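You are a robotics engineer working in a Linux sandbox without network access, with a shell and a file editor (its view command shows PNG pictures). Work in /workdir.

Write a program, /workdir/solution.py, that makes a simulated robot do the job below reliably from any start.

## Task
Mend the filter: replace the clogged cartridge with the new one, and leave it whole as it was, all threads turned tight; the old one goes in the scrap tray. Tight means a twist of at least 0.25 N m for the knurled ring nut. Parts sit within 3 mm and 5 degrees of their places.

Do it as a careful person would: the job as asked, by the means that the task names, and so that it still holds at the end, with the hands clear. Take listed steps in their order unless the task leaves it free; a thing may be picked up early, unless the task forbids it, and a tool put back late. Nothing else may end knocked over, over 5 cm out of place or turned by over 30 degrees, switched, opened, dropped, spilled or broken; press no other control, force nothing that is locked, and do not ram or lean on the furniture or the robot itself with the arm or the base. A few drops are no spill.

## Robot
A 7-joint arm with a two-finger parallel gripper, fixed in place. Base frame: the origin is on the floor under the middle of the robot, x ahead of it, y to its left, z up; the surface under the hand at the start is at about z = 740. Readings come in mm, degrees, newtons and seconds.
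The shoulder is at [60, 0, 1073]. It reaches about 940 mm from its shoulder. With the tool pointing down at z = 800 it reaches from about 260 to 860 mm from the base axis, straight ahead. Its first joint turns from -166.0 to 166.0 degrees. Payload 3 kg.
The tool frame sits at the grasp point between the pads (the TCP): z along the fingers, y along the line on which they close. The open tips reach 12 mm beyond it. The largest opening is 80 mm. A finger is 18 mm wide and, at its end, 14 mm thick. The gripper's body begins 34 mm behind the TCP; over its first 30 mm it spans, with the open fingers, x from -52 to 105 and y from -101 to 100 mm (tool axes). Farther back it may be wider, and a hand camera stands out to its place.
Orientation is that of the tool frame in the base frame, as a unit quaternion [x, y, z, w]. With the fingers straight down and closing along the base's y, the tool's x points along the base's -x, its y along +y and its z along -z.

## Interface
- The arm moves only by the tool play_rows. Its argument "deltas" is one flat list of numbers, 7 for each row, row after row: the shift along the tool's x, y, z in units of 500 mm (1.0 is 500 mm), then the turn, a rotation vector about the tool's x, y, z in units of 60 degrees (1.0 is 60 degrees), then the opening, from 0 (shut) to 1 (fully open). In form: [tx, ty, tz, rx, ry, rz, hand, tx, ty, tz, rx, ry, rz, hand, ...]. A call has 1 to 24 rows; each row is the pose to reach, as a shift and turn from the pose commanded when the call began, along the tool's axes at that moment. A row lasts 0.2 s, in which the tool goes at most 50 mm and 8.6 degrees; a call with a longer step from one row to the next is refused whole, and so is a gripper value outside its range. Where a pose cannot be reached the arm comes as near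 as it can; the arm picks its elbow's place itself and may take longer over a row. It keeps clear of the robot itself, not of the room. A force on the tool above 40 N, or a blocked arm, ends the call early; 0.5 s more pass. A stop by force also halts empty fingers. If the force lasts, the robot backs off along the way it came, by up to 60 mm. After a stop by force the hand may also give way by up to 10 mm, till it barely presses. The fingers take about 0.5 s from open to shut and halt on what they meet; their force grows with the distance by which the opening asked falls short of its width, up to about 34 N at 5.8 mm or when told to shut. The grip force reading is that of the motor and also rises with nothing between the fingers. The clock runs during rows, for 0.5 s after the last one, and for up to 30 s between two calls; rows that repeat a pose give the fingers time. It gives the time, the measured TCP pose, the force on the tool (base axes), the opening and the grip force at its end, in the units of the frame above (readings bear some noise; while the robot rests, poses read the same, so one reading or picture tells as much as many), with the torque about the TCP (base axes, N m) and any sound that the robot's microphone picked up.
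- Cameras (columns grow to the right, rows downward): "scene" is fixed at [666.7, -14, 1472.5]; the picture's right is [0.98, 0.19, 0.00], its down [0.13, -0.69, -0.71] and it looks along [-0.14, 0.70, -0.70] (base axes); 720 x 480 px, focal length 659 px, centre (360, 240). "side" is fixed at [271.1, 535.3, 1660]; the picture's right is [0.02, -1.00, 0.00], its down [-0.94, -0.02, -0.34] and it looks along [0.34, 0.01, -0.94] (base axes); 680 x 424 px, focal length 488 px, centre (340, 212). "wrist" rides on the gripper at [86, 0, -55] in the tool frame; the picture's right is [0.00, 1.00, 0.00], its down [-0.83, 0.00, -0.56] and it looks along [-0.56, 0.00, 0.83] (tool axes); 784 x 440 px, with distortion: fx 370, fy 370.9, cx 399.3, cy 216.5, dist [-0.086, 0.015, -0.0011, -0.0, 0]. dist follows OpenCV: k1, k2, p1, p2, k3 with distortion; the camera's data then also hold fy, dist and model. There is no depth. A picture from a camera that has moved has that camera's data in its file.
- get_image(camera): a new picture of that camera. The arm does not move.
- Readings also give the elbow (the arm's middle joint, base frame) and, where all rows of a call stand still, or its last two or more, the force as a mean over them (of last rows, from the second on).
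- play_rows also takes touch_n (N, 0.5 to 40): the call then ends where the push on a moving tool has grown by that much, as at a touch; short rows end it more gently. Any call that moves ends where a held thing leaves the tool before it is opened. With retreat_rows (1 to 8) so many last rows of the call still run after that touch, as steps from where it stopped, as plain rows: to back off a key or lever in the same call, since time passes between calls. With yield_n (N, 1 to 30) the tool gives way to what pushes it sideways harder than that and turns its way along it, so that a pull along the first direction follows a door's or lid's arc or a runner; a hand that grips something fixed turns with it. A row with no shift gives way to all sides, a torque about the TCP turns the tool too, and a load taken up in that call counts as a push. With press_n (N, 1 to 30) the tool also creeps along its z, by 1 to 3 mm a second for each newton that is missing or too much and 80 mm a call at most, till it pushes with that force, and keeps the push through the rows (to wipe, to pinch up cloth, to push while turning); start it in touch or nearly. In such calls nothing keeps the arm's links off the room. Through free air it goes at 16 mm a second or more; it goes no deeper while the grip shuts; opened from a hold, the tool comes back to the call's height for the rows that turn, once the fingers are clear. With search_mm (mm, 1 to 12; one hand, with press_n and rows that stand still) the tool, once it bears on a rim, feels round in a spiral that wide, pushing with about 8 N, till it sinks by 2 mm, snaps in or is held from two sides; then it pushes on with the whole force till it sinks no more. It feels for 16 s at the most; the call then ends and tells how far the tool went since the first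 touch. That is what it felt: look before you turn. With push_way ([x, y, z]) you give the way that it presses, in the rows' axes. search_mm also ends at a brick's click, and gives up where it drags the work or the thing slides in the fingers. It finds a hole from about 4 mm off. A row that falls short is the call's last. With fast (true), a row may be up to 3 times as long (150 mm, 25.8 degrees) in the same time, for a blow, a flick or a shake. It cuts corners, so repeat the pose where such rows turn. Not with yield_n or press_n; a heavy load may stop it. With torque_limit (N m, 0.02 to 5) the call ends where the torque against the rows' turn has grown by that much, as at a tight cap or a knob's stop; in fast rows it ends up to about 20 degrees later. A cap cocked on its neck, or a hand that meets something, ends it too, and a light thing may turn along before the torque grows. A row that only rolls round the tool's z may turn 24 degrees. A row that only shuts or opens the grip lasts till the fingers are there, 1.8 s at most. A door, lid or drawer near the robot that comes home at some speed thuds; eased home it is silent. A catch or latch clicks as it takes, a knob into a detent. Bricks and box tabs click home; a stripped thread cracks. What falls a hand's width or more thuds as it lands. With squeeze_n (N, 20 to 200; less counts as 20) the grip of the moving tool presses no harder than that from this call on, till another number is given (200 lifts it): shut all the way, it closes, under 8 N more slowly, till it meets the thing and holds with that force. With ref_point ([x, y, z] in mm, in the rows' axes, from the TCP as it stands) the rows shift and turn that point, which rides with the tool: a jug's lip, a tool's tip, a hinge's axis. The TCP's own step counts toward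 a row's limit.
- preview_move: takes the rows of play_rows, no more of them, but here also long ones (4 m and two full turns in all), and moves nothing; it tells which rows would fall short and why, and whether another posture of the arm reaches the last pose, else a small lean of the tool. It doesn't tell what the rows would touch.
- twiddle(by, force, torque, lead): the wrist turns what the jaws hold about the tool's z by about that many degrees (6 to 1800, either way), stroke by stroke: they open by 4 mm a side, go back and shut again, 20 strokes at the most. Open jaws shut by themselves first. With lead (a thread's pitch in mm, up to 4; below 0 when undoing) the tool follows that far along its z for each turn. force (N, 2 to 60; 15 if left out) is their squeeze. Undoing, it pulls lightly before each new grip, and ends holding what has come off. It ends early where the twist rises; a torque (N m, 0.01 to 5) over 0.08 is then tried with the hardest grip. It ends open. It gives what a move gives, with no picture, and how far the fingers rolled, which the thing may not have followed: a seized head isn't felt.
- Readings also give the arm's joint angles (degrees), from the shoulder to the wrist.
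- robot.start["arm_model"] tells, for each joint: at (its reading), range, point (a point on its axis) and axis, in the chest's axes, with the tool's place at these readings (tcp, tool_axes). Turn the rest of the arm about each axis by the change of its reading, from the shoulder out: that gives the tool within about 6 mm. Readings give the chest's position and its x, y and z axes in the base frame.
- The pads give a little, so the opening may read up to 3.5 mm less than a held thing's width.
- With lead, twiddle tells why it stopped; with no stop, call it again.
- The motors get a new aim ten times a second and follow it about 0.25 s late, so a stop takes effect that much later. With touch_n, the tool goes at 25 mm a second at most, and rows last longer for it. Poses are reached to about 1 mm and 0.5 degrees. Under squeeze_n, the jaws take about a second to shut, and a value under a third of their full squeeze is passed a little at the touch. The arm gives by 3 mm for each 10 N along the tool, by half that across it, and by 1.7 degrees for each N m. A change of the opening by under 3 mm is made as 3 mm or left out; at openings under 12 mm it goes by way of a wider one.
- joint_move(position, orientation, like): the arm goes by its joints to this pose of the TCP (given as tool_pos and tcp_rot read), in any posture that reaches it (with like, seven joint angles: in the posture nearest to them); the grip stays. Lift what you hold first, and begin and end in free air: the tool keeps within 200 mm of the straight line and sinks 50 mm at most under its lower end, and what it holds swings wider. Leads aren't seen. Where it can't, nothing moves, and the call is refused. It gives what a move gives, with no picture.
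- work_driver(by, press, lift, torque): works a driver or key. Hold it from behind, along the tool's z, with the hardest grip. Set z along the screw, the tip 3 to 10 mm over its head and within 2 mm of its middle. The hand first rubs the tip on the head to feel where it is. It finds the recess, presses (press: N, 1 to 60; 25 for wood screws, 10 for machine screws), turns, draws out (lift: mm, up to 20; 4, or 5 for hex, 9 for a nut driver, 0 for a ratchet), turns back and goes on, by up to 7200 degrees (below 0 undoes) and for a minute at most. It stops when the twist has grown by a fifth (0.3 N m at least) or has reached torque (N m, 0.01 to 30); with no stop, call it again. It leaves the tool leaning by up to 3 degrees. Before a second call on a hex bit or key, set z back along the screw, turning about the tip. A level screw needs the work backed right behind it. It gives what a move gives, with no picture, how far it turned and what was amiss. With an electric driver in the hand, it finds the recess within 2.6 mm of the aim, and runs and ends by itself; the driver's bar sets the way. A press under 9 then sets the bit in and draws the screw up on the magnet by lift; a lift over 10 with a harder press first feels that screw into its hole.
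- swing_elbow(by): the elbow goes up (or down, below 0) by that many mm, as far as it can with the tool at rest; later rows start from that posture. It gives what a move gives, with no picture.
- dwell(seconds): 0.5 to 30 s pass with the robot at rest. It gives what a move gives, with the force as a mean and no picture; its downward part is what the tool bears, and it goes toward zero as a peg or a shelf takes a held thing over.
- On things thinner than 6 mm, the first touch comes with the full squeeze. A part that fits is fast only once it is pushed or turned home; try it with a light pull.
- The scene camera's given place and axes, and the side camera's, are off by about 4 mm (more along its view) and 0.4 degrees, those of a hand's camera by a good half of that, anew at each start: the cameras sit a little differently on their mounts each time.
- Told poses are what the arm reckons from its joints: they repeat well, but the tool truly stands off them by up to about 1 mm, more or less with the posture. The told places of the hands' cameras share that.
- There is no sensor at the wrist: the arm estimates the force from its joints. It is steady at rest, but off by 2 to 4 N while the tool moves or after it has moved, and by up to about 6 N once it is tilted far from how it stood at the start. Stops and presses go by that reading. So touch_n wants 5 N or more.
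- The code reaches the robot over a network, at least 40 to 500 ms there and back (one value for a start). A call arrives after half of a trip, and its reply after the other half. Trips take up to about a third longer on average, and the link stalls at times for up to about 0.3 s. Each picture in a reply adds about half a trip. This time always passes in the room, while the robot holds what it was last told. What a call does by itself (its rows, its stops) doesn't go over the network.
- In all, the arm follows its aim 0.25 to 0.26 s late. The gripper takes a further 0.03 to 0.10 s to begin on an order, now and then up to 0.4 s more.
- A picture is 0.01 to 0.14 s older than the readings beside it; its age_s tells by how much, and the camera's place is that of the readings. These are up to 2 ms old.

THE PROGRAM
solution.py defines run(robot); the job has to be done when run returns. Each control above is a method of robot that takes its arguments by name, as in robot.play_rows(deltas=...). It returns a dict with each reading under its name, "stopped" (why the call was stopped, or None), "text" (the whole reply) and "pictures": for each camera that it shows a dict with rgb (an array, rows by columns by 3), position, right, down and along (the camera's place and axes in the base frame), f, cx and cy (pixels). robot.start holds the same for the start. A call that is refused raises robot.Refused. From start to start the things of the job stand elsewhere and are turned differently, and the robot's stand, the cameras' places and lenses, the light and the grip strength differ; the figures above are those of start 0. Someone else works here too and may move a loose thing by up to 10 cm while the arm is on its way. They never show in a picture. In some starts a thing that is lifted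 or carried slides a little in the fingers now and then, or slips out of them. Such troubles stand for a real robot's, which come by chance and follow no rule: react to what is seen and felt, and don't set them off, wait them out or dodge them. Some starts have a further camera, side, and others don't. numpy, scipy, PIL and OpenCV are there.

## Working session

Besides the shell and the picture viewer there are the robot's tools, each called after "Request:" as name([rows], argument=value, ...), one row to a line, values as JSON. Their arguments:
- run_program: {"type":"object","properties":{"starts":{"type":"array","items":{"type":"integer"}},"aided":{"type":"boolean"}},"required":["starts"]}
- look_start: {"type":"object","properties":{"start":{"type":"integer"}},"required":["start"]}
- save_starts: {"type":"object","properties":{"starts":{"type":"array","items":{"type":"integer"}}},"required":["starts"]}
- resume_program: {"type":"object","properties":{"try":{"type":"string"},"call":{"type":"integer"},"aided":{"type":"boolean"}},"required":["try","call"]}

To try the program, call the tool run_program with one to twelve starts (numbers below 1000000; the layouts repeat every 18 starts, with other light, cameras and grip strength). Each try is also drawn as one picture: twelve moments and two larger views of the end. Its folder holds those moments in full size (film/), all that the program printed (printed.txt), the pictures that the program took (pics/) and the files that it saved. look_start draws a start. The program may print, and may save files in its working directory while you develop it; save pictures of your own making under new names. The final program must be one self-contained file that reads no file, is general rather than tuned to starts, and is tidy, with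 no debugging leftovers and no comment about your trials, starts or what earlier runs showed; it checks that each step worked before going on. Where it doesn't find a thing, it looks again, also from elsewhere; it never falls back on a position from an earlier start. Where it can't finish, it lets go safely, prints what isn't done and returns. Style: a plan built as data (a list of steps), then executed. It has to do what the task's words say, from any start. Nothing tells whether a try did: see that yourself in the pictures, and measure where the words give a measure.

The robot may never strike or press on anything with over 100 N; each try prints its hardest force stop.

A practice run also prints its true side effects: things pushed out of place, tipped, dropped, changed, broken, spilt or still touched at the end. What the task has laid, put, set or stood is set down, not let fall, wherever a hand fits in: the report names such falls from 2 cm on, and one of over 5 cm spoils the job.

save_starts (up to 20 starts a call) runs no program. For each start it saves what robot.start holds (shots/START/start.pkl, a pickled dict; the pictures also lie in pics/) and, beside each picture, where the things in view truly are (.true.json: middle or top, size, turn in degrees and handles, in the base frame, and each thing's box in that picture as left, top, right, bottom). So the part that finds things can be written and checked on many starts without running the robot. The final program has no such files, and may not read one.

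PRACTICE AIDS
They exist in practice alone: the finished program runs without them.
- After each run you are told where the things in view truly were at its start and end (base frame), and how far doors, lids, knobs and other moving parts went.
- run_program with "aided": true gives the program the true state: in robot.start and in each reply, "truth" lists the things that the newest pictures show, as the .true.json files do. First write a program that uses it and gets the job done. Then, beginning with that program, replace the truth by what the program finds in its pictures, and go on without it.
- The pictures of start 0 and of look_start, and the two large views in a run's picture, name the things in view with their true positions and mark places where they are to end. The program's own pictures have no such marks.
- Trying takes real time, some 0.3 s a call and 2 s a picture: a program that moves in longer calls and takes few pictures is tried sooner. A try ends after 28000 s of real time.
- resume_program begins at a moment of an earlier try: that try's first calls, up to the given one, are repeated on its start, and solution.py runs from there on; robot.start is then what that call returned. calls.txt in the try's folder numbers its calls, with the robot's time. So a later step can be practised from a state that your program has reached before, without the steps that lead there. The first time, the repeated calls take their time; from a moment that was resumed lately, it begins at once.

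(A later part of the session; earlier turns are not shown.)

View /workdir/v/scene0.png

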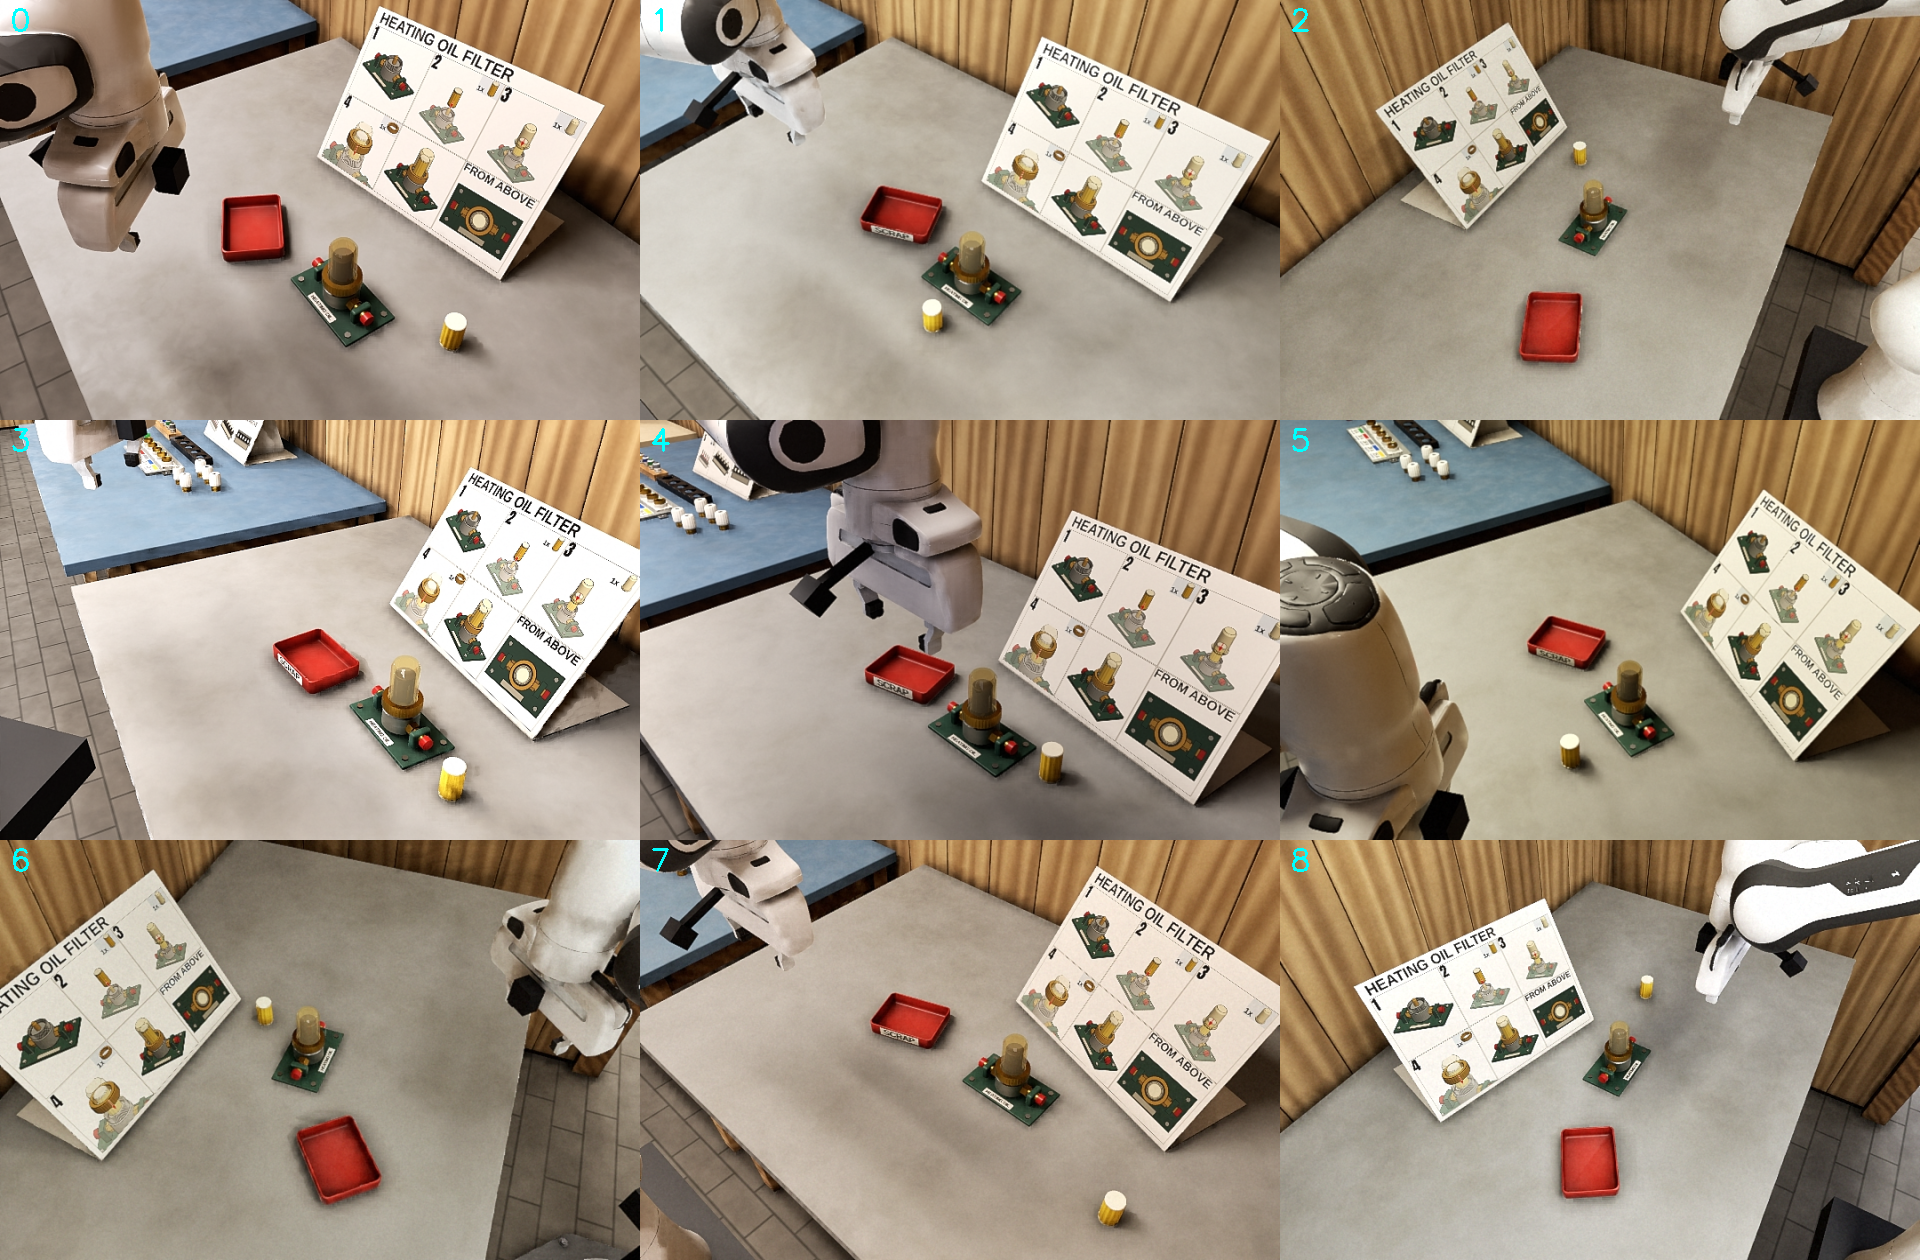

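View /workdir/v/scene1.png

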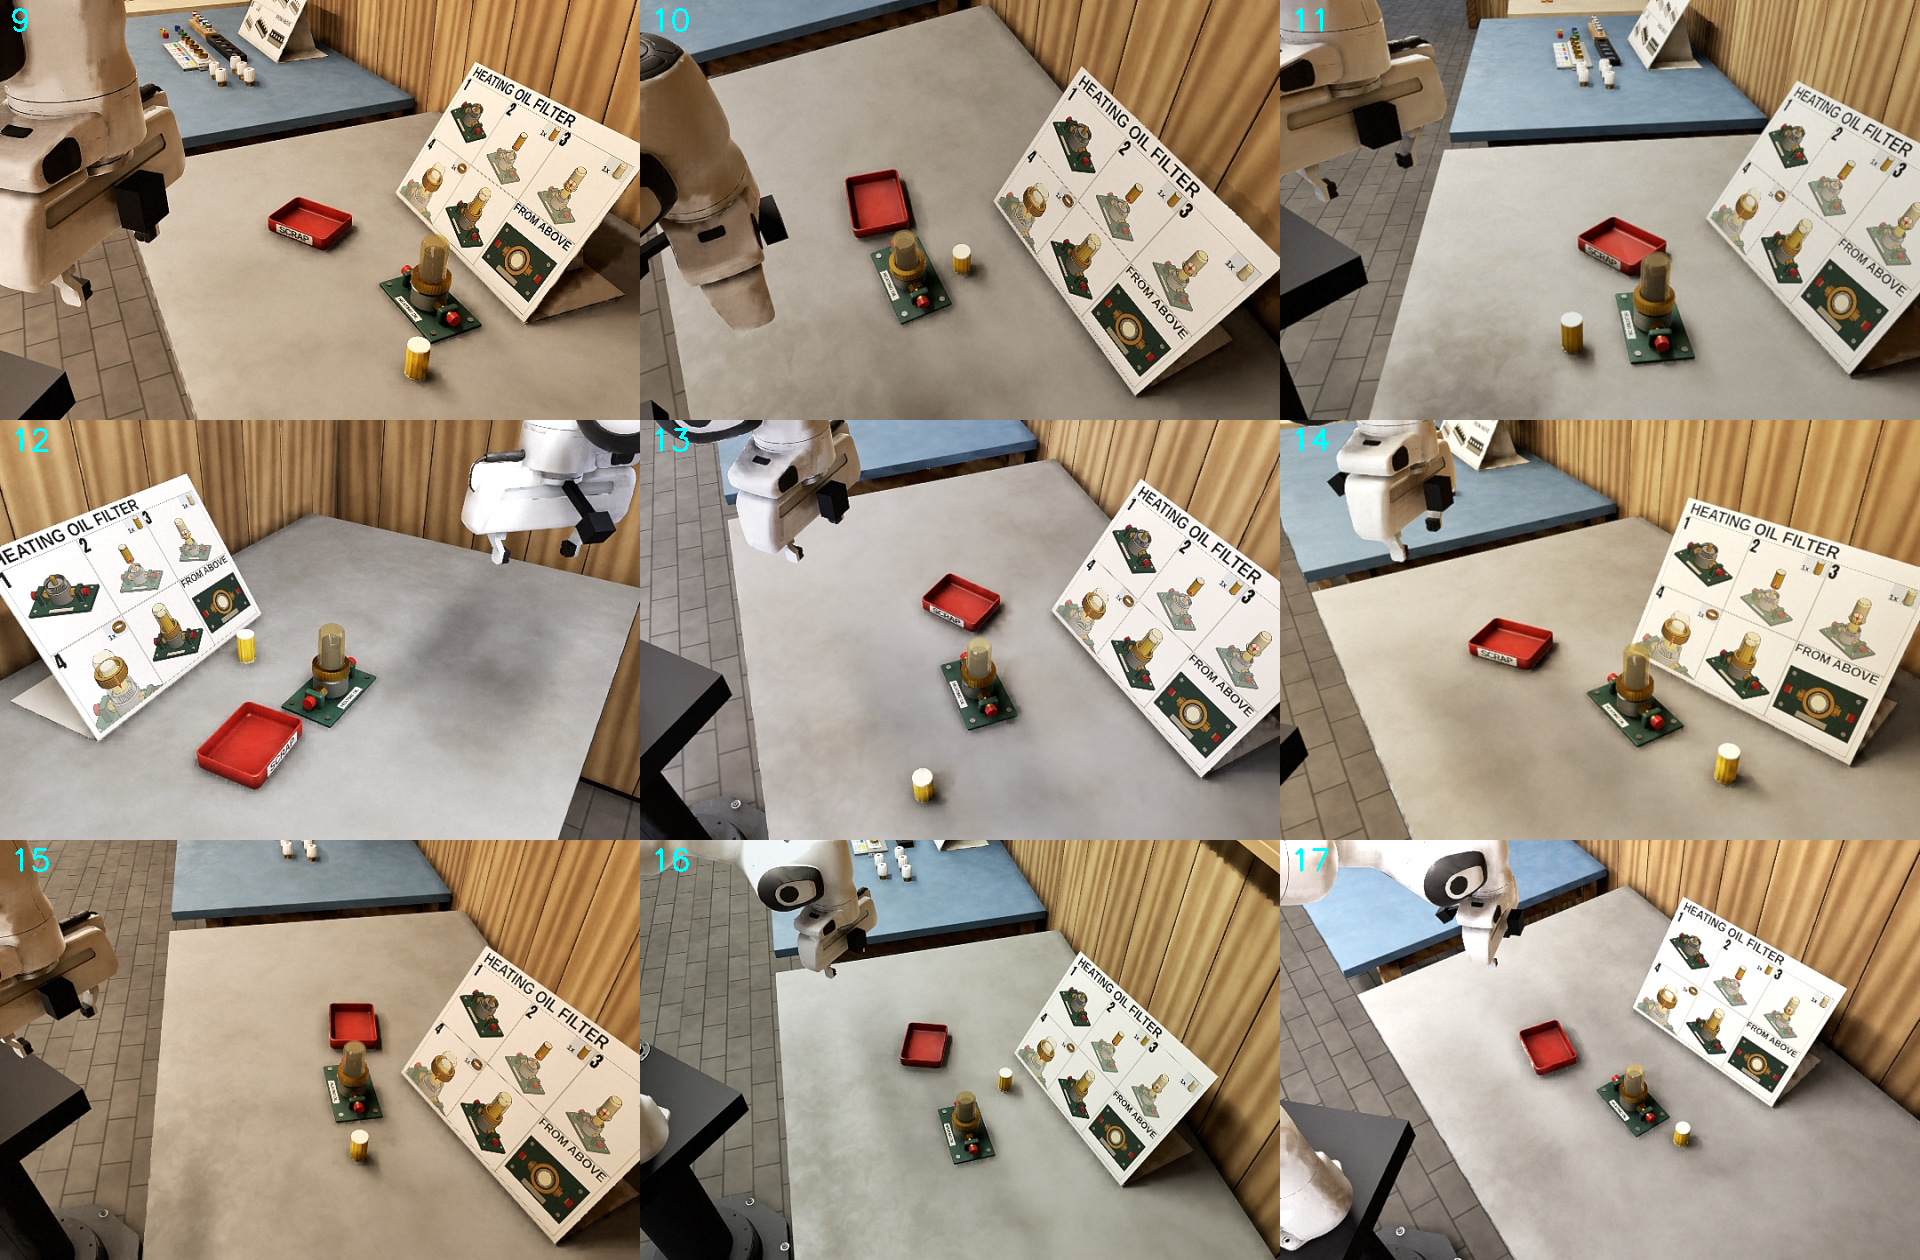

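View /workdir/v/wrist0.png

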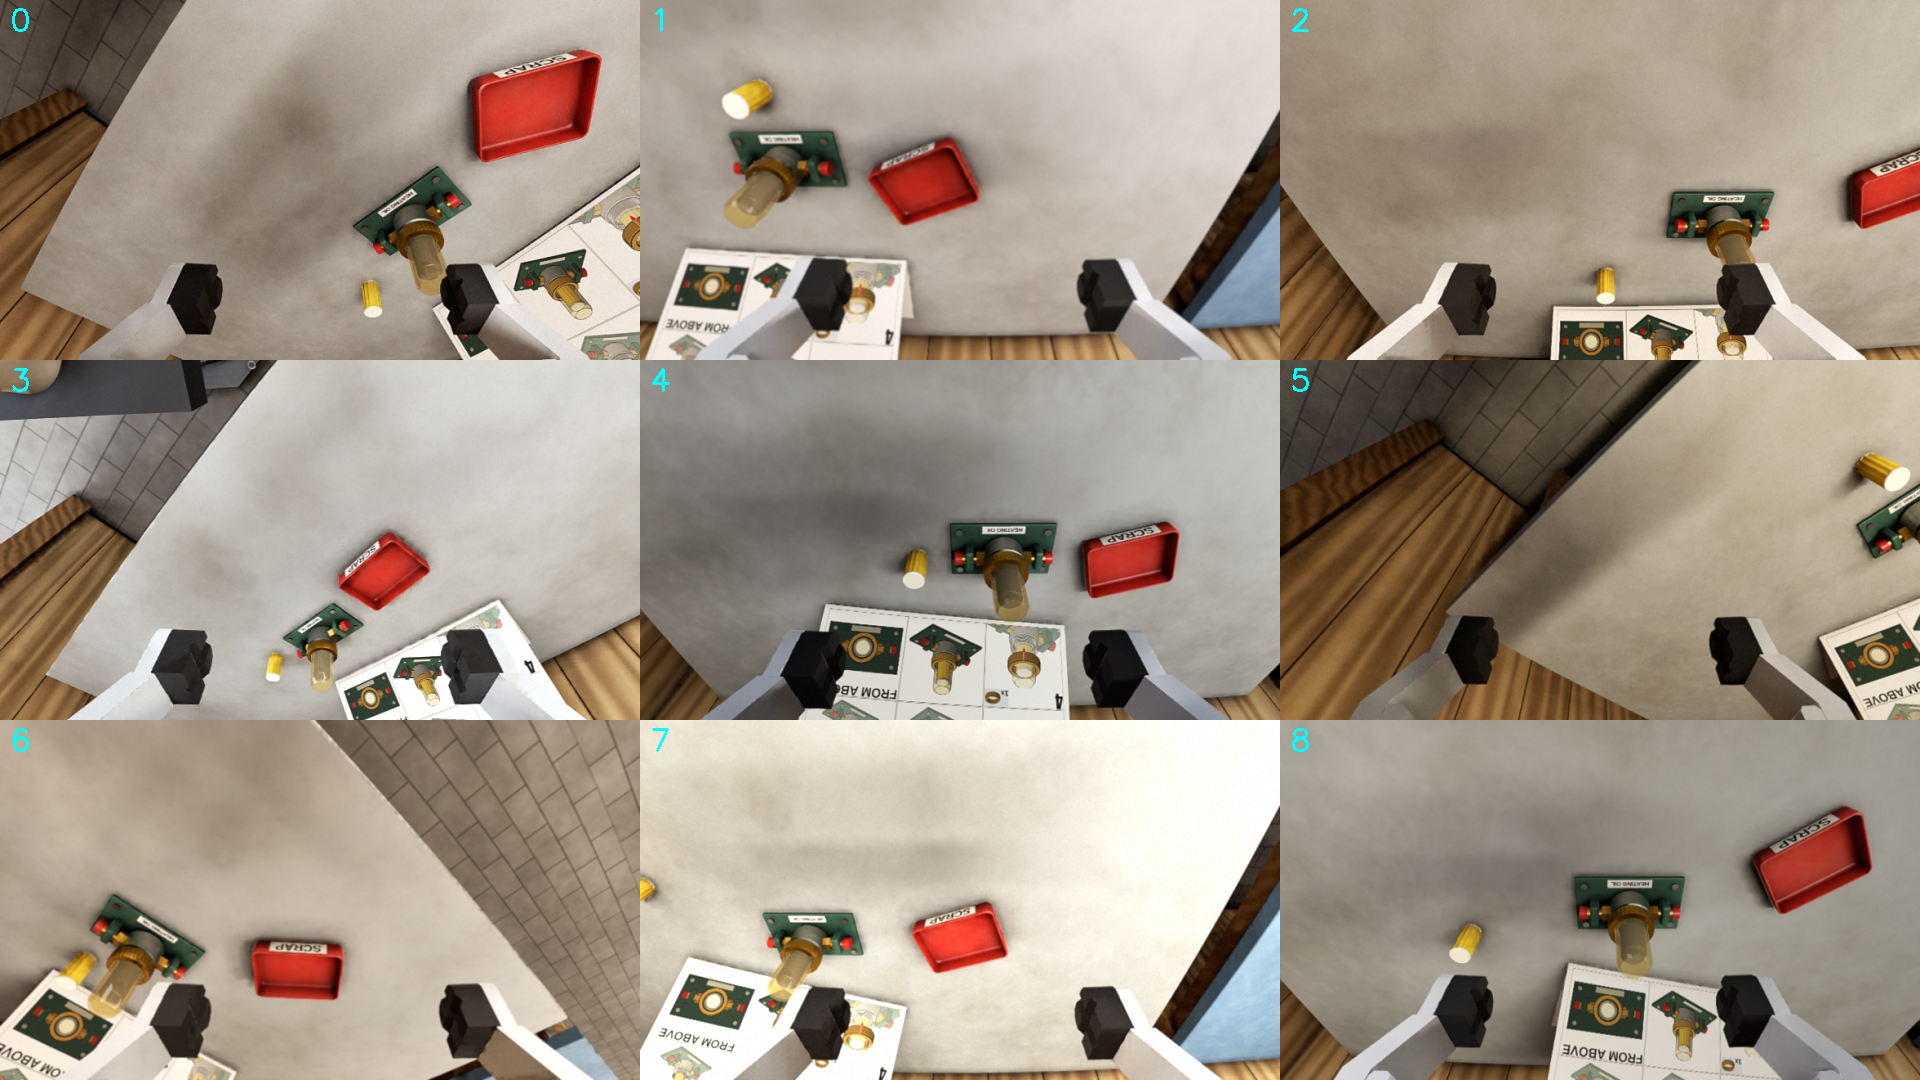

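```bash
cd /workdir; cat > base.py <<'E'
import numpy as np, cv2, pickle, time, os
from scipy.spatial.transform import Rotation as Rot

def pose_of(r):
    return np.array(r['tool_pos'],float), Rot.from_quat(r['tcp_rot']).as_matrix()

def frame(az, tilt):
    """tool z leans by tilt from straight down toward azimuth az; camera (tool x) on the far/up side"""
    a,t=np.radians(az),np.radians(tilt)
    h=np.array([np.cos(a),np.sin(a),0]); up=np.array([0,0,1.])
    z=h*np.sin(t)-up*np.cos(t); x=h*np.cos(t)+up*np.sin(t)
    return np.column_stack([x,np.cross(z,x),z])

class Arm:
    def __init__(s,robot):
        s.r=robot; s.last=robot.start; s.hand=1.0; s.n=0
    def pose(s): return pose_of(s.last)
    def rows(s,poses,hands=None,**kw):
        p0,R0=s.pose(); d=[]
        for i,(p,R) in enumerate(poses):
            d+=list(R0.T@(p-p0)/500)+list(np.degrees(Rot.from_matrix(R0.T@R).as_rotvec())/60)+[s.hand if hands is None else hands[i]]
        s.last=s.r.play_rows(deltas=[float(v) for v in d],**kw)
        if hands is not None: s.hand=hands[-1]
        return s.last
    def move(s,p,R=None,step=35,rstep=7,**kw):
        p=np.array(p,float)
        while True:
            p0,R0=s.pose()
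            if R is None: R=R0
            rv=Rot.from_matrix(R0.T@R).as_rotvec()
            n=max(1,int(np.ceil(max(np.linalg.norm(p-p0)/step,np.degrees(np.linalg.norm(rv))/rstep))))
            ps=[(p0+(p-p0)*k/n,R0@Rot.from_rotvec(rv*k/n).as_matrix()) for k in range(1,min(n,24)+1)]
            r=s.rows(ps,**kw)
            if n<=24 or r['stopped']: return r
    def grip(s,w,n=3,**kw):
        return s.rows([s.pose()]*n,[w/80]*n,**kw)
    def jm(s,p,R,like=None):
        kw={} if like is None else {'like':[float(v) for v in like]}
        s.last=s.r.joint_move(position=[float(v) for v in p],orientation=[float(v) for v in Rot.from_matrix(R).as_quat()],**kw)
        return s.last
    def pic(s,cam,name=None):
        r=s.r.get_image(camera=cam); p=r['pictures'][cam]
        if name:
            pickle.dump({'pic':p,'read':{k:v for k,v in s.last.items() if k!='pictures'},'truth':r.get('truth')},open(name+'.pkl','wb'))
        return p
    def say(s,tag):
        print('##',tag,s.last['text'].replace('\n',' | '))
E
cat > e1.py <<'E'
def run(robot):
    A=Arm(robot)
    print(os.getcwd(), os.path.exists('/workdir/base.py'))
    T={t['name']:t for t in robot.start['truth']} if isinstance(robot.start['truth'],list) else robot.start['truth']
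    print(T)
    c=np.array(T['filter dome']['centre'],float)
    D=frame(180,0)
    r=A.move([c[0]-60,c[1],930],D); A.say('a'); print(list(r.keys()), list(r['pictures']))
    A.pic('wrist','a')
    A.move([c[0]+50,c[1],960],D); A.say('b'); A.pic('wrist','b')
    A.move([c[0]+0,c[1],885],D); A.say('c'); A.pic('wrist','c'); A.pic('scene','cs')
    A.move([c[0]-60,c[1]+0,900],D)
    A.move([c[0]-70,c[1]+0,840],D); A.say('d'); A.pic('wrist','d')
    A.move([c[0]-100,c[1]+0,960],D)
    A.move([c[0]+100,c[1]+0,1000],frame(180,-25)); A.say('e'); A.pic('wrist','e')
E
cat base.py e1.py > solution.py
```

```text
(no output)
```

Request:
run_program(starts=[4], aided=true)

```text
start 4: the program ran to its end; ended at 12 s after 13 calls; force stops 0; side effects: none; picture: runs/002_start4/film.png
truly, at the start (base frame, mm): new cartridge middle [654.0, -174.0, 767.0], turned -79.0 degrees; filter dome middle [640.0, -50.0, 827.0], turned -90.0 degrees; knurled ring nut middle [640.0, -50.0, 793.0], turned -90.0 degrees; clogged cartridge middle [640.0, -50.0, 817.0], turned -90.0 degrees; oilf scrap top [655.0, 141.0, 744.0], turned -74.0 degrees; scrap tray middle [655.0, 141.0, 754.0], turned -74.0 degrees
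truly, at the end (base frame, mm): new cartridge middle [654.0, -174.0, 767.0], turned -79.0 degrees; filter dome middle [640.0, -50.0, 827.0], turned -90.0 degrees; knurled ring nut middle [640.0, -50.0, 793.0], turned -90.0 degrees; clogged cartridge middle [640.0, -50.0, 817.0], turned -90.0 degrees; oilf scrap top [655.0, 141.0, 744.0], turned -74.0 degrees; leaflet middle [876.0, -147.0, 873.0], turned -98.0 degrees; scrap tray middle [655.0, 141.0, 754.0], turned -74.0 degrees
0.0, 100.0, 28.0], 'yaw': -74.0, 'tilt': 0, 'foot_top_z': [740.0, 768.0]}}
## a time: 1.9 | tool_pos: [580.0, -49.1, 930.8] | tcp_rot: [0.0, 1.0, 0.0, -0.001] | wrist_force: [-0.6, -0.4, 1.4] | ft_torque: [0.26, 0.08, 0.09] | width: 80.0 | grip_force: 0.0 | joint angles: [-8.9, 7.4, 3.5, 132.0, -0.7, 40.7, -4.8] | elbow: [182.0, -14.1, 1375.9] | joints allow a turn about the tool's z of: [120.0, -210.0] | chest position: [-0.1, -0.1, 1073.1] | chest axes: [[1.0, 0.0, 0.0001], [0.0, 1.0, 0.0], [-0.0001, 0.0, 1.0]]
['stopped', 'text', 'time', 'tool_pos', 'tcp_rot', 'wrist_force', 'ft_torque', 'width', 'grip_force', 'joint angles', 'elbow', "joints allow a turn about the tool's z of", 'chest position', 'chest axes', 'truth', 'pictures'] []
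## b time: 3.6 | tool_pos: [690.0, -50.9, 958.6] | tcp_rot: [0.0, 1.0, 0.0, -0.002] | wrist_force: [-0.5, -0.3, -0.1] | ft_torque: [0.07, 0.12, 0.08] | width: 80.0 | grip_force: 0.1 | joint angles: [-7.8, 21.3, 3.4, 106.7, -1.6, 52.2, -3.6] | elbow: [251.1, -20.9, 1337.1] | joints allow a turn about the tool's z of: [130.0, -240.0] | chest position: [0.0, -0.1, 1073.1] | chest axes: [[1.0, 0.0, 0.0], [0.0, 1.0, 0.0], [0.0, 0.0, 1.0]]
## c time: 5.2 | tool_pos: [639.8, -49.6, 886.0] | tcp_rot: [0.0, 1.0, 0.0, 0.001] | wrist_force: [1.2, 1.3, 1.6] | ft_torque: [-0.15, 0.18, 0.08] | width: 80.0 | grip_force: 0.1 | joint angles: [-8.0, 20.6, 3.1, 120.5, -1.7, 38.9, -3.7] | elbow: [246.8, -22.0, 1340.1] | joints allow a turn about the tool's z of: [160.0, -240.0] | chest position: [-0.1, -0.1, 1073.1] | chest axes: [[1.0, 0.0, 0.0001], [0.0, 1.0, 0.0], [-0.0001, 0.0, 1.0]]
## d time: 8.0 | tool_pos: [569.6, -50.7, 841.2] | tcp_rot: [0.0, 1.0, 0.0, 0.0] | wrist_force: [0.0, -1.0, 2.9] | ft_torque: [0.32, 0.31, 0.1] | width: 80.0 | grip_force: 0.0 | joint angles: [-8.5, 17.4, 2.7, 135.0, -1.7, 27.7, -4.5] | elbow: [232.0, -22.1, 1350.0] | joints allow a turn about the tool's z of: [160.0, -240.0] | chest position: [0.0, -0.1, 1073.1] | chest axes: [[1.0, 0.0, 0.0], [0.0, 1.0, 0.0], [0.0, 0.0, 1.0]]
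## e time: 11.7 | tool_pos: [741.1, -49.6, 999.1] | tcp_rot: [0.002, 0.977, 0.0, 0.214] | wrist_force: [-0.6, -0.4, 0.7] | ft_torque: [0.19, 0.03, 0.2] | width: 80.0 | grip_force: 0.2 | joint angles: [-7.8, 18.2, 3.6, 114.0, 1.8, 23.1, -5.9] | elbow: [236.1, -19.2, 1347.0] | joints allow a turn about the tool's z of: [160.0, -240.0] | chest position: [-0.1, -0.1, 1073.1] | chest axes: [[1.0, 0.0, 0.0], [0.0, 1.0, 0.0], [0.0, 0.0, 1.0]]
```

```bash
cd /workdir; ls -R runs/002_start4 | head -50; head -c 600 runs/002_start4/printed.txt; cat runs/002_start4/calls.txt | cut -c1-200
```

```text
runs/002_start4:
a.pkl
b.pkl
c.pkl
calls.txt
cs.pkl
d.pkl
e.pkl
film
film.png
pics
printed.txt
solution.py

runs/002_start4/film:
00_0s.png
01_0s.png
02_5s.png
03_5s.png
04_5s.png
05_6s.png
06_6s.png
07_12s.png
08_12s.png
09_12s.png
10_12s.png
11_12s.png

runs/002_start4/pics:
000_scene.json
000_scene.png
000_side.json
000_side.png
000_wrist.json
000_wrist.png
002_wrist.json
002_wrist.png
004_wrist.json
004_wrist.png
007_wrist.json
007_wrist.png
008_scene.json
008_scene.png
011_wrist.json
011_wrist.png
015_wrist.json
015_wrist.png
/workdir/runs/002_start4 True
{'new cartridge': {'name': 'new cartridge', 'centre': [654.0, -174.0, 767.0], 'size': [30.0, 30.0, 55.0], 'yaw': -79.0, 'tilt': 0, 'foot_top_z': [740.0, 795.0]}, 'filter dome': {'name': 'filter dome', 'centre': [640.0, -50.0, 827.0], 'size': [50.0, 50.0, 74.0], 'yaw': -90.0, 'tilt': 0, 'foot_top_z': [790.0, 864.0]}, 'knurled ring nut': {'name': 'knurled ring nut', 'centre': [640.0, -50.0, 793.0], 'size': [60.0, 60.0, 18.0], 'yaw': -90.0, 'tilt': 0, 'foot_top_z': [784.0, 802.0]}, 'clogged cartridge': {'name': 'clogged cartridge', 'centre': [640.0, -50.0, 817.0], 's1 1.9 s play_rows
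2 2.0 s get_image
3 3.6 s play_rows
4 3.8 s get_image
5 5.2 s play_rows
6 5.5 s get_image
7 5.7 s get_image
8 6.9 s play_rows
9 8.0 s play_rows
10 8.2 s get_image
11 9.8 s play_rows
12 11.7 s play_rows
13 11.9 s get_image
```

```bash
cd /workdir; cat > mont.py <<'E'
import sys,cv2,numpy as np
# usage: mont.py out cols scale file[:x0,y0,x1,y1] ...
out,cols,sc=sys.argv[1],int(sys.argv[2]),float(sys.argv[3])
ims=[]
for a in sys.argv[4:]:
    f,*c=a.split(':')
    im=cv2.imread(f)
    if c:
        x0,y0,x1,y1=map(int,c[0].split(',')); im=im[y0:y1,x0:x1]
    ims.append(cv2.resize(im,None,fx=sc,fy=sc,interpolation=cv2.INTER_CUBIC if sc>1 else cv2.INTER_AREA))
H=max(i.shape[0] for i in ims);W=max(i.shape[1] for i in ims)
rows=-(-len(ims)//cols)
g=np.zeros((rows*H,cols*W,3),np.uint8)
for k,i in enumerate(ims): g[k//cols*H:k//cols*H+i.shape[0],k%cols*W:k%cols*W+i.shape[1]]=i
cv2.imwrite(out,g)
E
P=runs/002_start4/pics; python3 mont.py v/m.png 2 1.1 $P/002_wrist.png $P/004_wrist.png $P/007_wrist.png $P/011_wrist.png $P/015_wrist.png $P/008_scene.png
```

```text
(no output)
```

View /workdir/v/m.png

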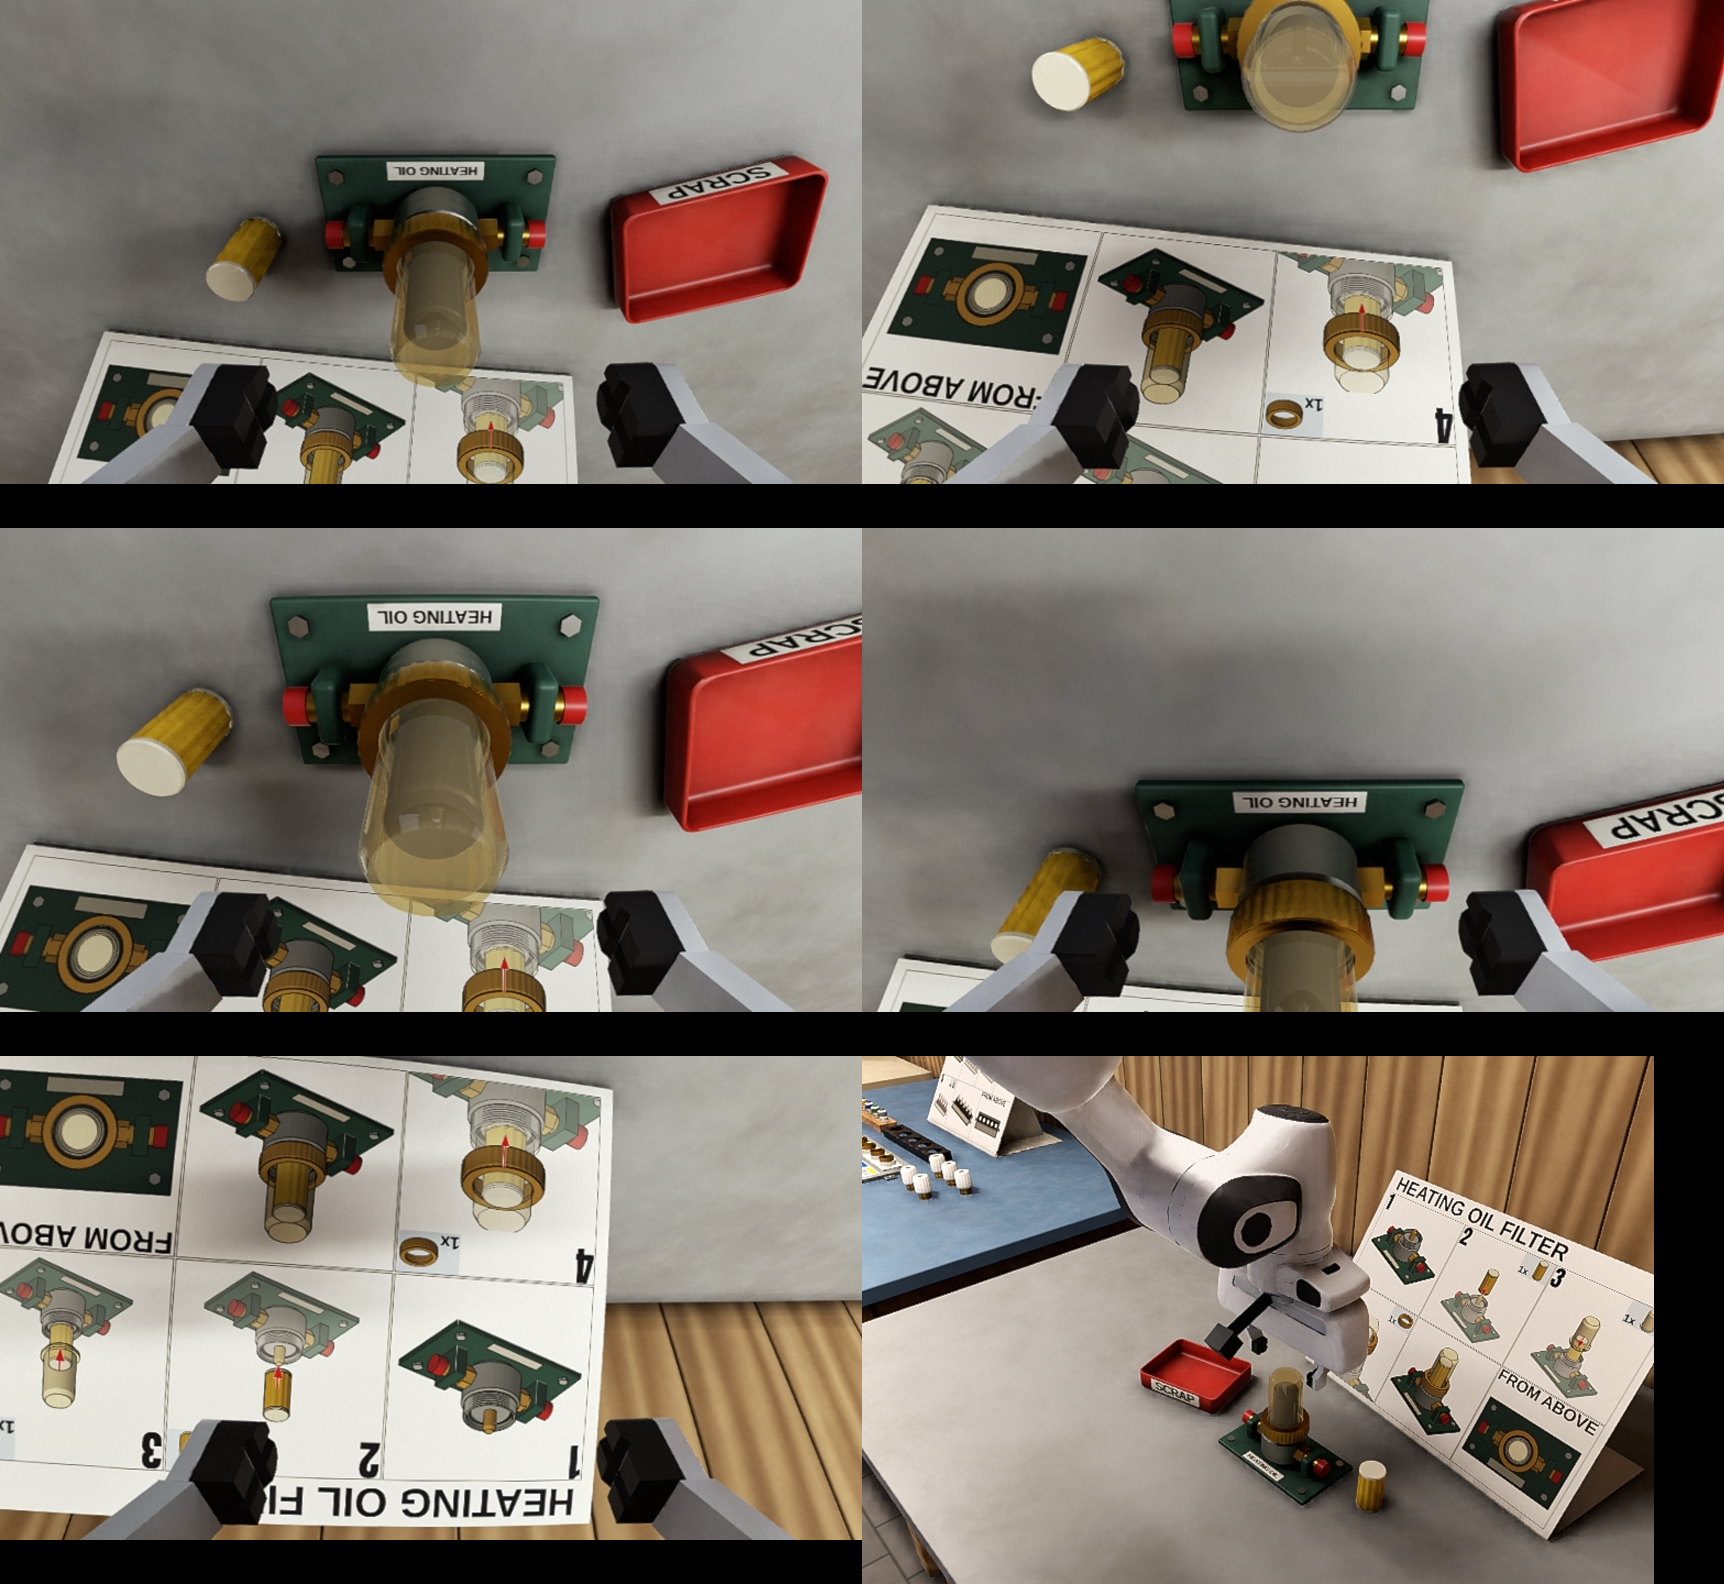

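```bash
cd /workdir; cat > e2.py <<'E'
def run(robot):
    A=Arm(robot)
    T={t['name']:t for t in robot.start['truth']}
    c=np.array(T['filter dome']['centre'],float)
    cam=robot.start['pictures']['scene']; print({k:v for k,v in cam.items() if k!='rgb'})
    # side view of hand: tool y along the camera's view
    al=np.array(cam['along']); ri=np.array(cam['right']); dn=np.array(cam['down'])
    p=np.array(cam['position'])+al*430+dn*70
    R=np.column_stack([-ri,np.cross(dn,-ri),dn]); print(p,R)
    try:
        A.jm(p,R); A.say('side'); A.pic('scene','h1')
        R2=R@Rot.from_euler('z',90,degrees=True).as_matrix()
        A.jm(p,R2); A.say('f1'); A.pic('scene','h2')
        R2=R@Rot.from_euler('z',-90,degrees=True).as_matrix()
        A.jm(p,R2); A.say('f2'); A.pic('scene','h3')
    except robot.Refused as e: print('refused',e)
    # low view of the filter, camera down
    A.jm([c[0]-120,c[1],950],frame(180,0),like=robot.start['joint angles']); A.say('back')
    A.move([c[0]-70,c[1],890],frame(180,-40)); A.say('l1'); A.pic('wrist','l1')
    A.move([c[0]-70,c[1],850],frame(180,-45)); A.say('l2'); A.pic('wrist','l2'); A.pic('scene','l2s')
E
cat base.py e2.py > solution.py
```

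```text
(no output)
```

Request:
run_program(starts=[4], aided=true)

```text
start 4: the program ran to its end; ended at 16 s after 12 calls; force stops 0; side effects: none; picture: runs/003_start4/film.png
truly, at the start (base frame, mm): new cartridge middle [654.0, -174.0, 767.0], turned -79.0 degrees; filter dome middle [640.0, -50.0, 827.0], turned -90.0 degrees; knurled ring nut middle [640.0, -50.0, 793.0], turned -90.0 degrees; clogged cartridge middle [640.0, -50.0, 817.0], turned -90.0 degrees; oilf scrap top [655.0, 141.0, 744.0], turned -74.0 degrees; scrap tray middle [655.0, 141.0, 754.0], turned -74.0 degrees
truly, at the end (base frame, mm): new cartridge middle [654.0, -174.0, 767.0], turned -79.0 degrees; filter dome middle [640.0, -50.0, 827.0], turned -90.0 degrees; knurled ring nut middle [640.0, -50.0, 793.0], turned -90.0 degrees; clogged cartridge middle [640.0, -50.0, 817.0], turned -90.0 degrees; oilf scrap top [655.0, 141.0, 744.0], turned -74.0 degrees; scrap tray middle [655.0, 141.0, 754.0], turned -74.0 degrees; leaflet middle [876.0, -147.0, 873.0], turned -98.0 degrees
1.7, 0.7, 1.4] | ft_torque: [0.14, 0.14, 0.0] | width: 80.0 | grip_force: 0.1 | joint angles: [-46.3, -17.3, 15.8, 138.9, -29.2, 67.9, 25.4] | elbow: [64.1, 29.0, 1398.0] | chest position: [0.0, -0.1, 1073.1] | chest axes: [[1.0, -0.0001, 0.0], [0.0001, 1.0, 0.0], [0.0, 0.0, 1.0]]
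## f1 time: 4.8 | tool_pos: [377.4, -283.6, 1069.3] | tcp_rot: [0.882, 0.381, -0.253, 0.111] | wrist_force: [0.4, 0.9, 3.4] | ft_torque: [0.28, -0.04, 0.18] | width: 80.0 | grip_force: 0.0 | joint angles: [-111.3, -62.3, 70.4, 139.1, 27.4, 66.8, 69.3] | elbow: [229.0, 220.0, 1245.2] | chest position: [0.0, -0.1, 1073.1] | chest axes: [[1.0, -0.0001, 0.0001], [0.0001, 1.0, 0.0], [-0.0001, 0.0, 1.0]]
## f2 time: 9.0 | tool_pos: [377.5, -283.4, 1069.6] | tcp_rot: [-0.381, 0.882, -0.11, -0.255] | wrist_force: [-0.4, -0.7, 1.8] | ft_torque: [0.19, 0.07, 0.06] | width: 80.0 | grip_force: 0.1 | joint angles: [-11.6, -17.2, -16.6, 137.9, -37.5, 73.0, -57.8] | elbow: [38.0, -19.0, 1398.0] | chest position: [0.1, -0.1, 1073.1] | chest axes: [[1.0, 0.0, -0.0001], [0.0, 1.0, 0.0], [0.0001, 0.0, 1.0]]
## back time: 11.4 | tool_pos: [520.3, -49.7, 949.1] | tcp_rot: [0.001, 1.0, -0.001, 0.0] | wrist_force: [0.1, -0.8, 2.4] | ft_torque: [0.05, 0.0, 0.12] | width: 80.0 | grip_force: 0.2 | joint angles: [-14.7, -3.7, 8.6, 143.1, 0.7, 40.6, -6.6] | elbow: [122.0, -2.9, 1393.9] | chest position: [0.0, -0.1, 1073.1] | chest axes: [[1.0, 0.0001, 0.0], [-0.0001, 1.0, 0.0], [0.0, 0.0, 1.0]]
## l1 time: 14.1 | tool_pos: [570.0, -50.1, 891.0] | tcp_rot: [0.0, 0.94, 0.001, 0.34] | wrist_force: [-1.3, -0.9, 1.1] | ft_torque: [0.2, 0.12, 0.17] | width: 80.0 | grip_force: 0.1 | joint angles: [-60.9, 28.4, 61.6, 151.7, 33.3, -32.6, -47.1] | elbow: [212.9, -125.7, 1332.1] | joints allow a turn about the tool's z of: [170.0, -230.0] | chest position: [0.0, -0.1, 1073.1] | chest axes: [[1.0, 0.0, 0.0], [0.0, 1.0, 0.0], [0.0, 0.0, 1.0]]
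## l2 time: 15.3 | tool_pos: [569.5, -49.7, 884.6] | tcp_rot: [0.0, 0.937, 0.001, 0.349] | wrist_force: [-1.0, -1.0, 0.6] | ft_torque: [0.16, 0.08, 0.19] | width: 80.0 | grip_force: 0.0 | joint angles: [-51.3, 24.1, 48.4, 153.6, 18.2, -32.7, -31.2] | elbow: [219.9, -101.0, 1338.8] | out of reach, approached as far as the arm can: row 1 (row 1: joint 6 at its end (1 is at the shoulder); short by 14.0 mm and 2.0 degrees) | joints allow a turn about the tool's z of: [150.0, -220.0] | chest position: [0.0, -0.1, 1073.1] | chest axes: [[1.0, 0.0, 0.0], [0.0, 1.0, 0.0], [0.0, 0.0, 1.0]]
```

```bash
cd /workdir; cat > vis.py <<'E'
import numpy as np, cv2, pickle, json
from scipy.spatial.transform import Rotation as Rot
def proj(c,P):
    P=np.asarray(P,float)-np.asarray(c['position'])
    z=P@np.asarray(c['along']); x=P@np.asarray(c['right'])/z; y=P@np.asarray(c['down'])/z
    if 'dist' in c:
        k1,k2,p1,p2,k3=c['dist']; r2=x*x+y*y; g=1+r2*(k1+r2*(k2+r2*k3))
        x,y=x*g+2*p1*x*y+p2*(r2+2*x*x), y*g+p1*(r2+2*y*y)+2*p2*x*y
    return np.stack([c['cx']+c['f']*x,c['cy']+c.get('fy',c['f'])*y],-1)
def ortho(c,o,eu,ev,ur,vr,s,grid=10):
    u=np.arange(ur[0],ur[1],1/s); v=np.arange(vr[0],vr[1],1/s)
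    U,V=np.meshgrid(u,v); P=np.asarray(o)+U[...,None]*eu+V[...,None]*ev
    q=proj(c,P).astype(np.float32)
    im=cv2.remap(c['rgb'],q[...,0],q[...,1],cv2.INTER_CUBIC)[:,:,::-1].copy()
    if grid:
        ov=im.copy()
        for a in range(int(np.ceil(ur[0]/grid))*grid,int(ur[1]),grid):
            cv2.line(ov,(int((a-ur[0])*s),0),(int((a-ur[0])*s),im.shape[0]),(0,0,255) if a==0 else (255,255,0),1)
            if a%(2*grid)==0: cv2.putText(im,str(a),(int((a-ur[0])*s),12),0,.4,(0,255,0)); cv2.putText(ov,str(a),(int((a-ur[0])*s),12),0,.4,(0,255,0))
        for a in range(int(np.ceil(vr[0]/grid))*grid,int(vr[1]),grid):
            cv2.line(ov,(0,int((a-vr[0])*s)),(im.shape[1],int((a-vr[0])*s)),(0,0,255) if a==0 else (255,255,0),1)
            if a%(2*grid)==0: cv2.putText(im,str(a),(0,int((a-vr[0])*s)),0,.4,(0,255,0)); cv2.putText(ov,str(a),(0,int((a-vr[0])*s)),0,.4,(0,255,0))
        im=cv2.addWeighted(im,.7,ov,.3,0)
    return im
def load(f):
    d=pickle.load(open(f,'rb')); r=d['read']
    return d['pic'],np.array(r['tool_pos']),Rot.from_quat(r['tcp_rot']).as_matrix()
E
python3 -c "
from vis import *
ims=[]
c,p,R=load('runs/003_start4/h1.pkl'); ims.append(ortho(c,p,R[:,0],R[:,2],(-90,130),(-170,30),3))
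c,p,R=load('runs/003_start4/h2.pkl'); ims.append(ortho(c,p,R[:,1],R[:,2],(-110,110),(-170,30),3))
c,p,R=load('runs/003_start4/h3.pkl'); ims.append(ortho(c,p,R[:,1],R[:,2],(-110,110),(-170,30),3))
cv2.imwrite('v/m.png',np.hstack(ims))
"
```

```text
(no output)
```

View /workdir/v/m.png

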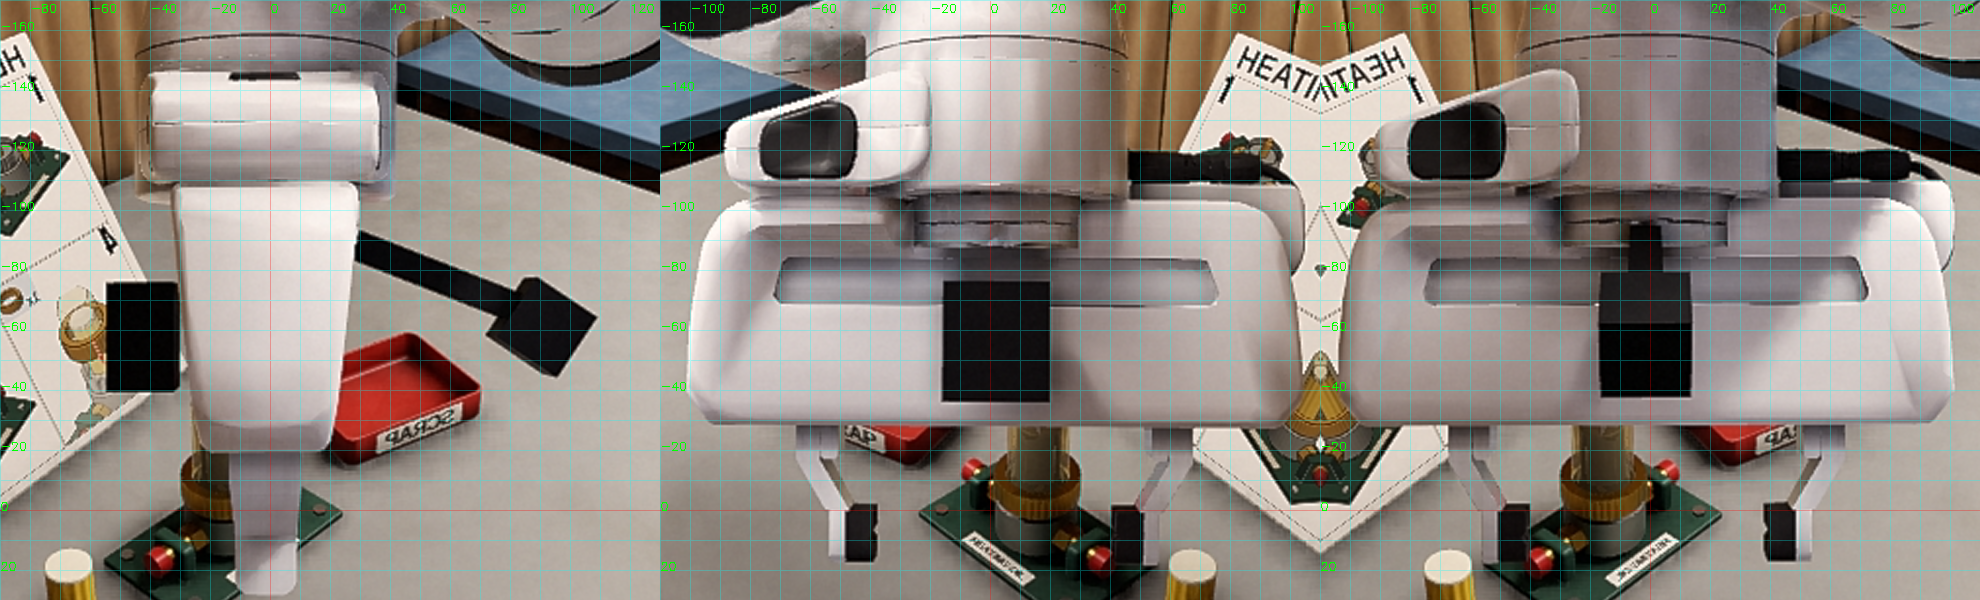

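```bash
cd /workdir; python3 -c "
from vis import *
ims=[]
c,p,R=load('runs/003_start4/l2.pkl'); ims.append(ortho(c,[640,-50,740],np.array([0,-1,0.]),np.array([0,0,-1.]),(-85,85),(-135,25),5)); print(c['position'],c['along'])
c,p,R=load('runs/002_start4/c.pkl'); ims.append(ortho(c,[640,-50,746],np.array([0,-1,0.]),np.array([-1,0,0.]),(-85,85),(-80,80),5))
cv2.imwrite('v/m.png',np.hstack(ims))
im=cv2.imread('runs/002_start4/pics/015_wrist.png')[::-1,::-1]
cv2.imwrite('v/m2.png',cv2.resize(im[50:440,230:784],None,fx=2.5,fy=2.5,interpolation=cv2.INTER_CUBIC))
"
```

```text
[469.1 -49.7 868.8] [ 9.658e-01  3.000e-04 -2.596e-01]
```

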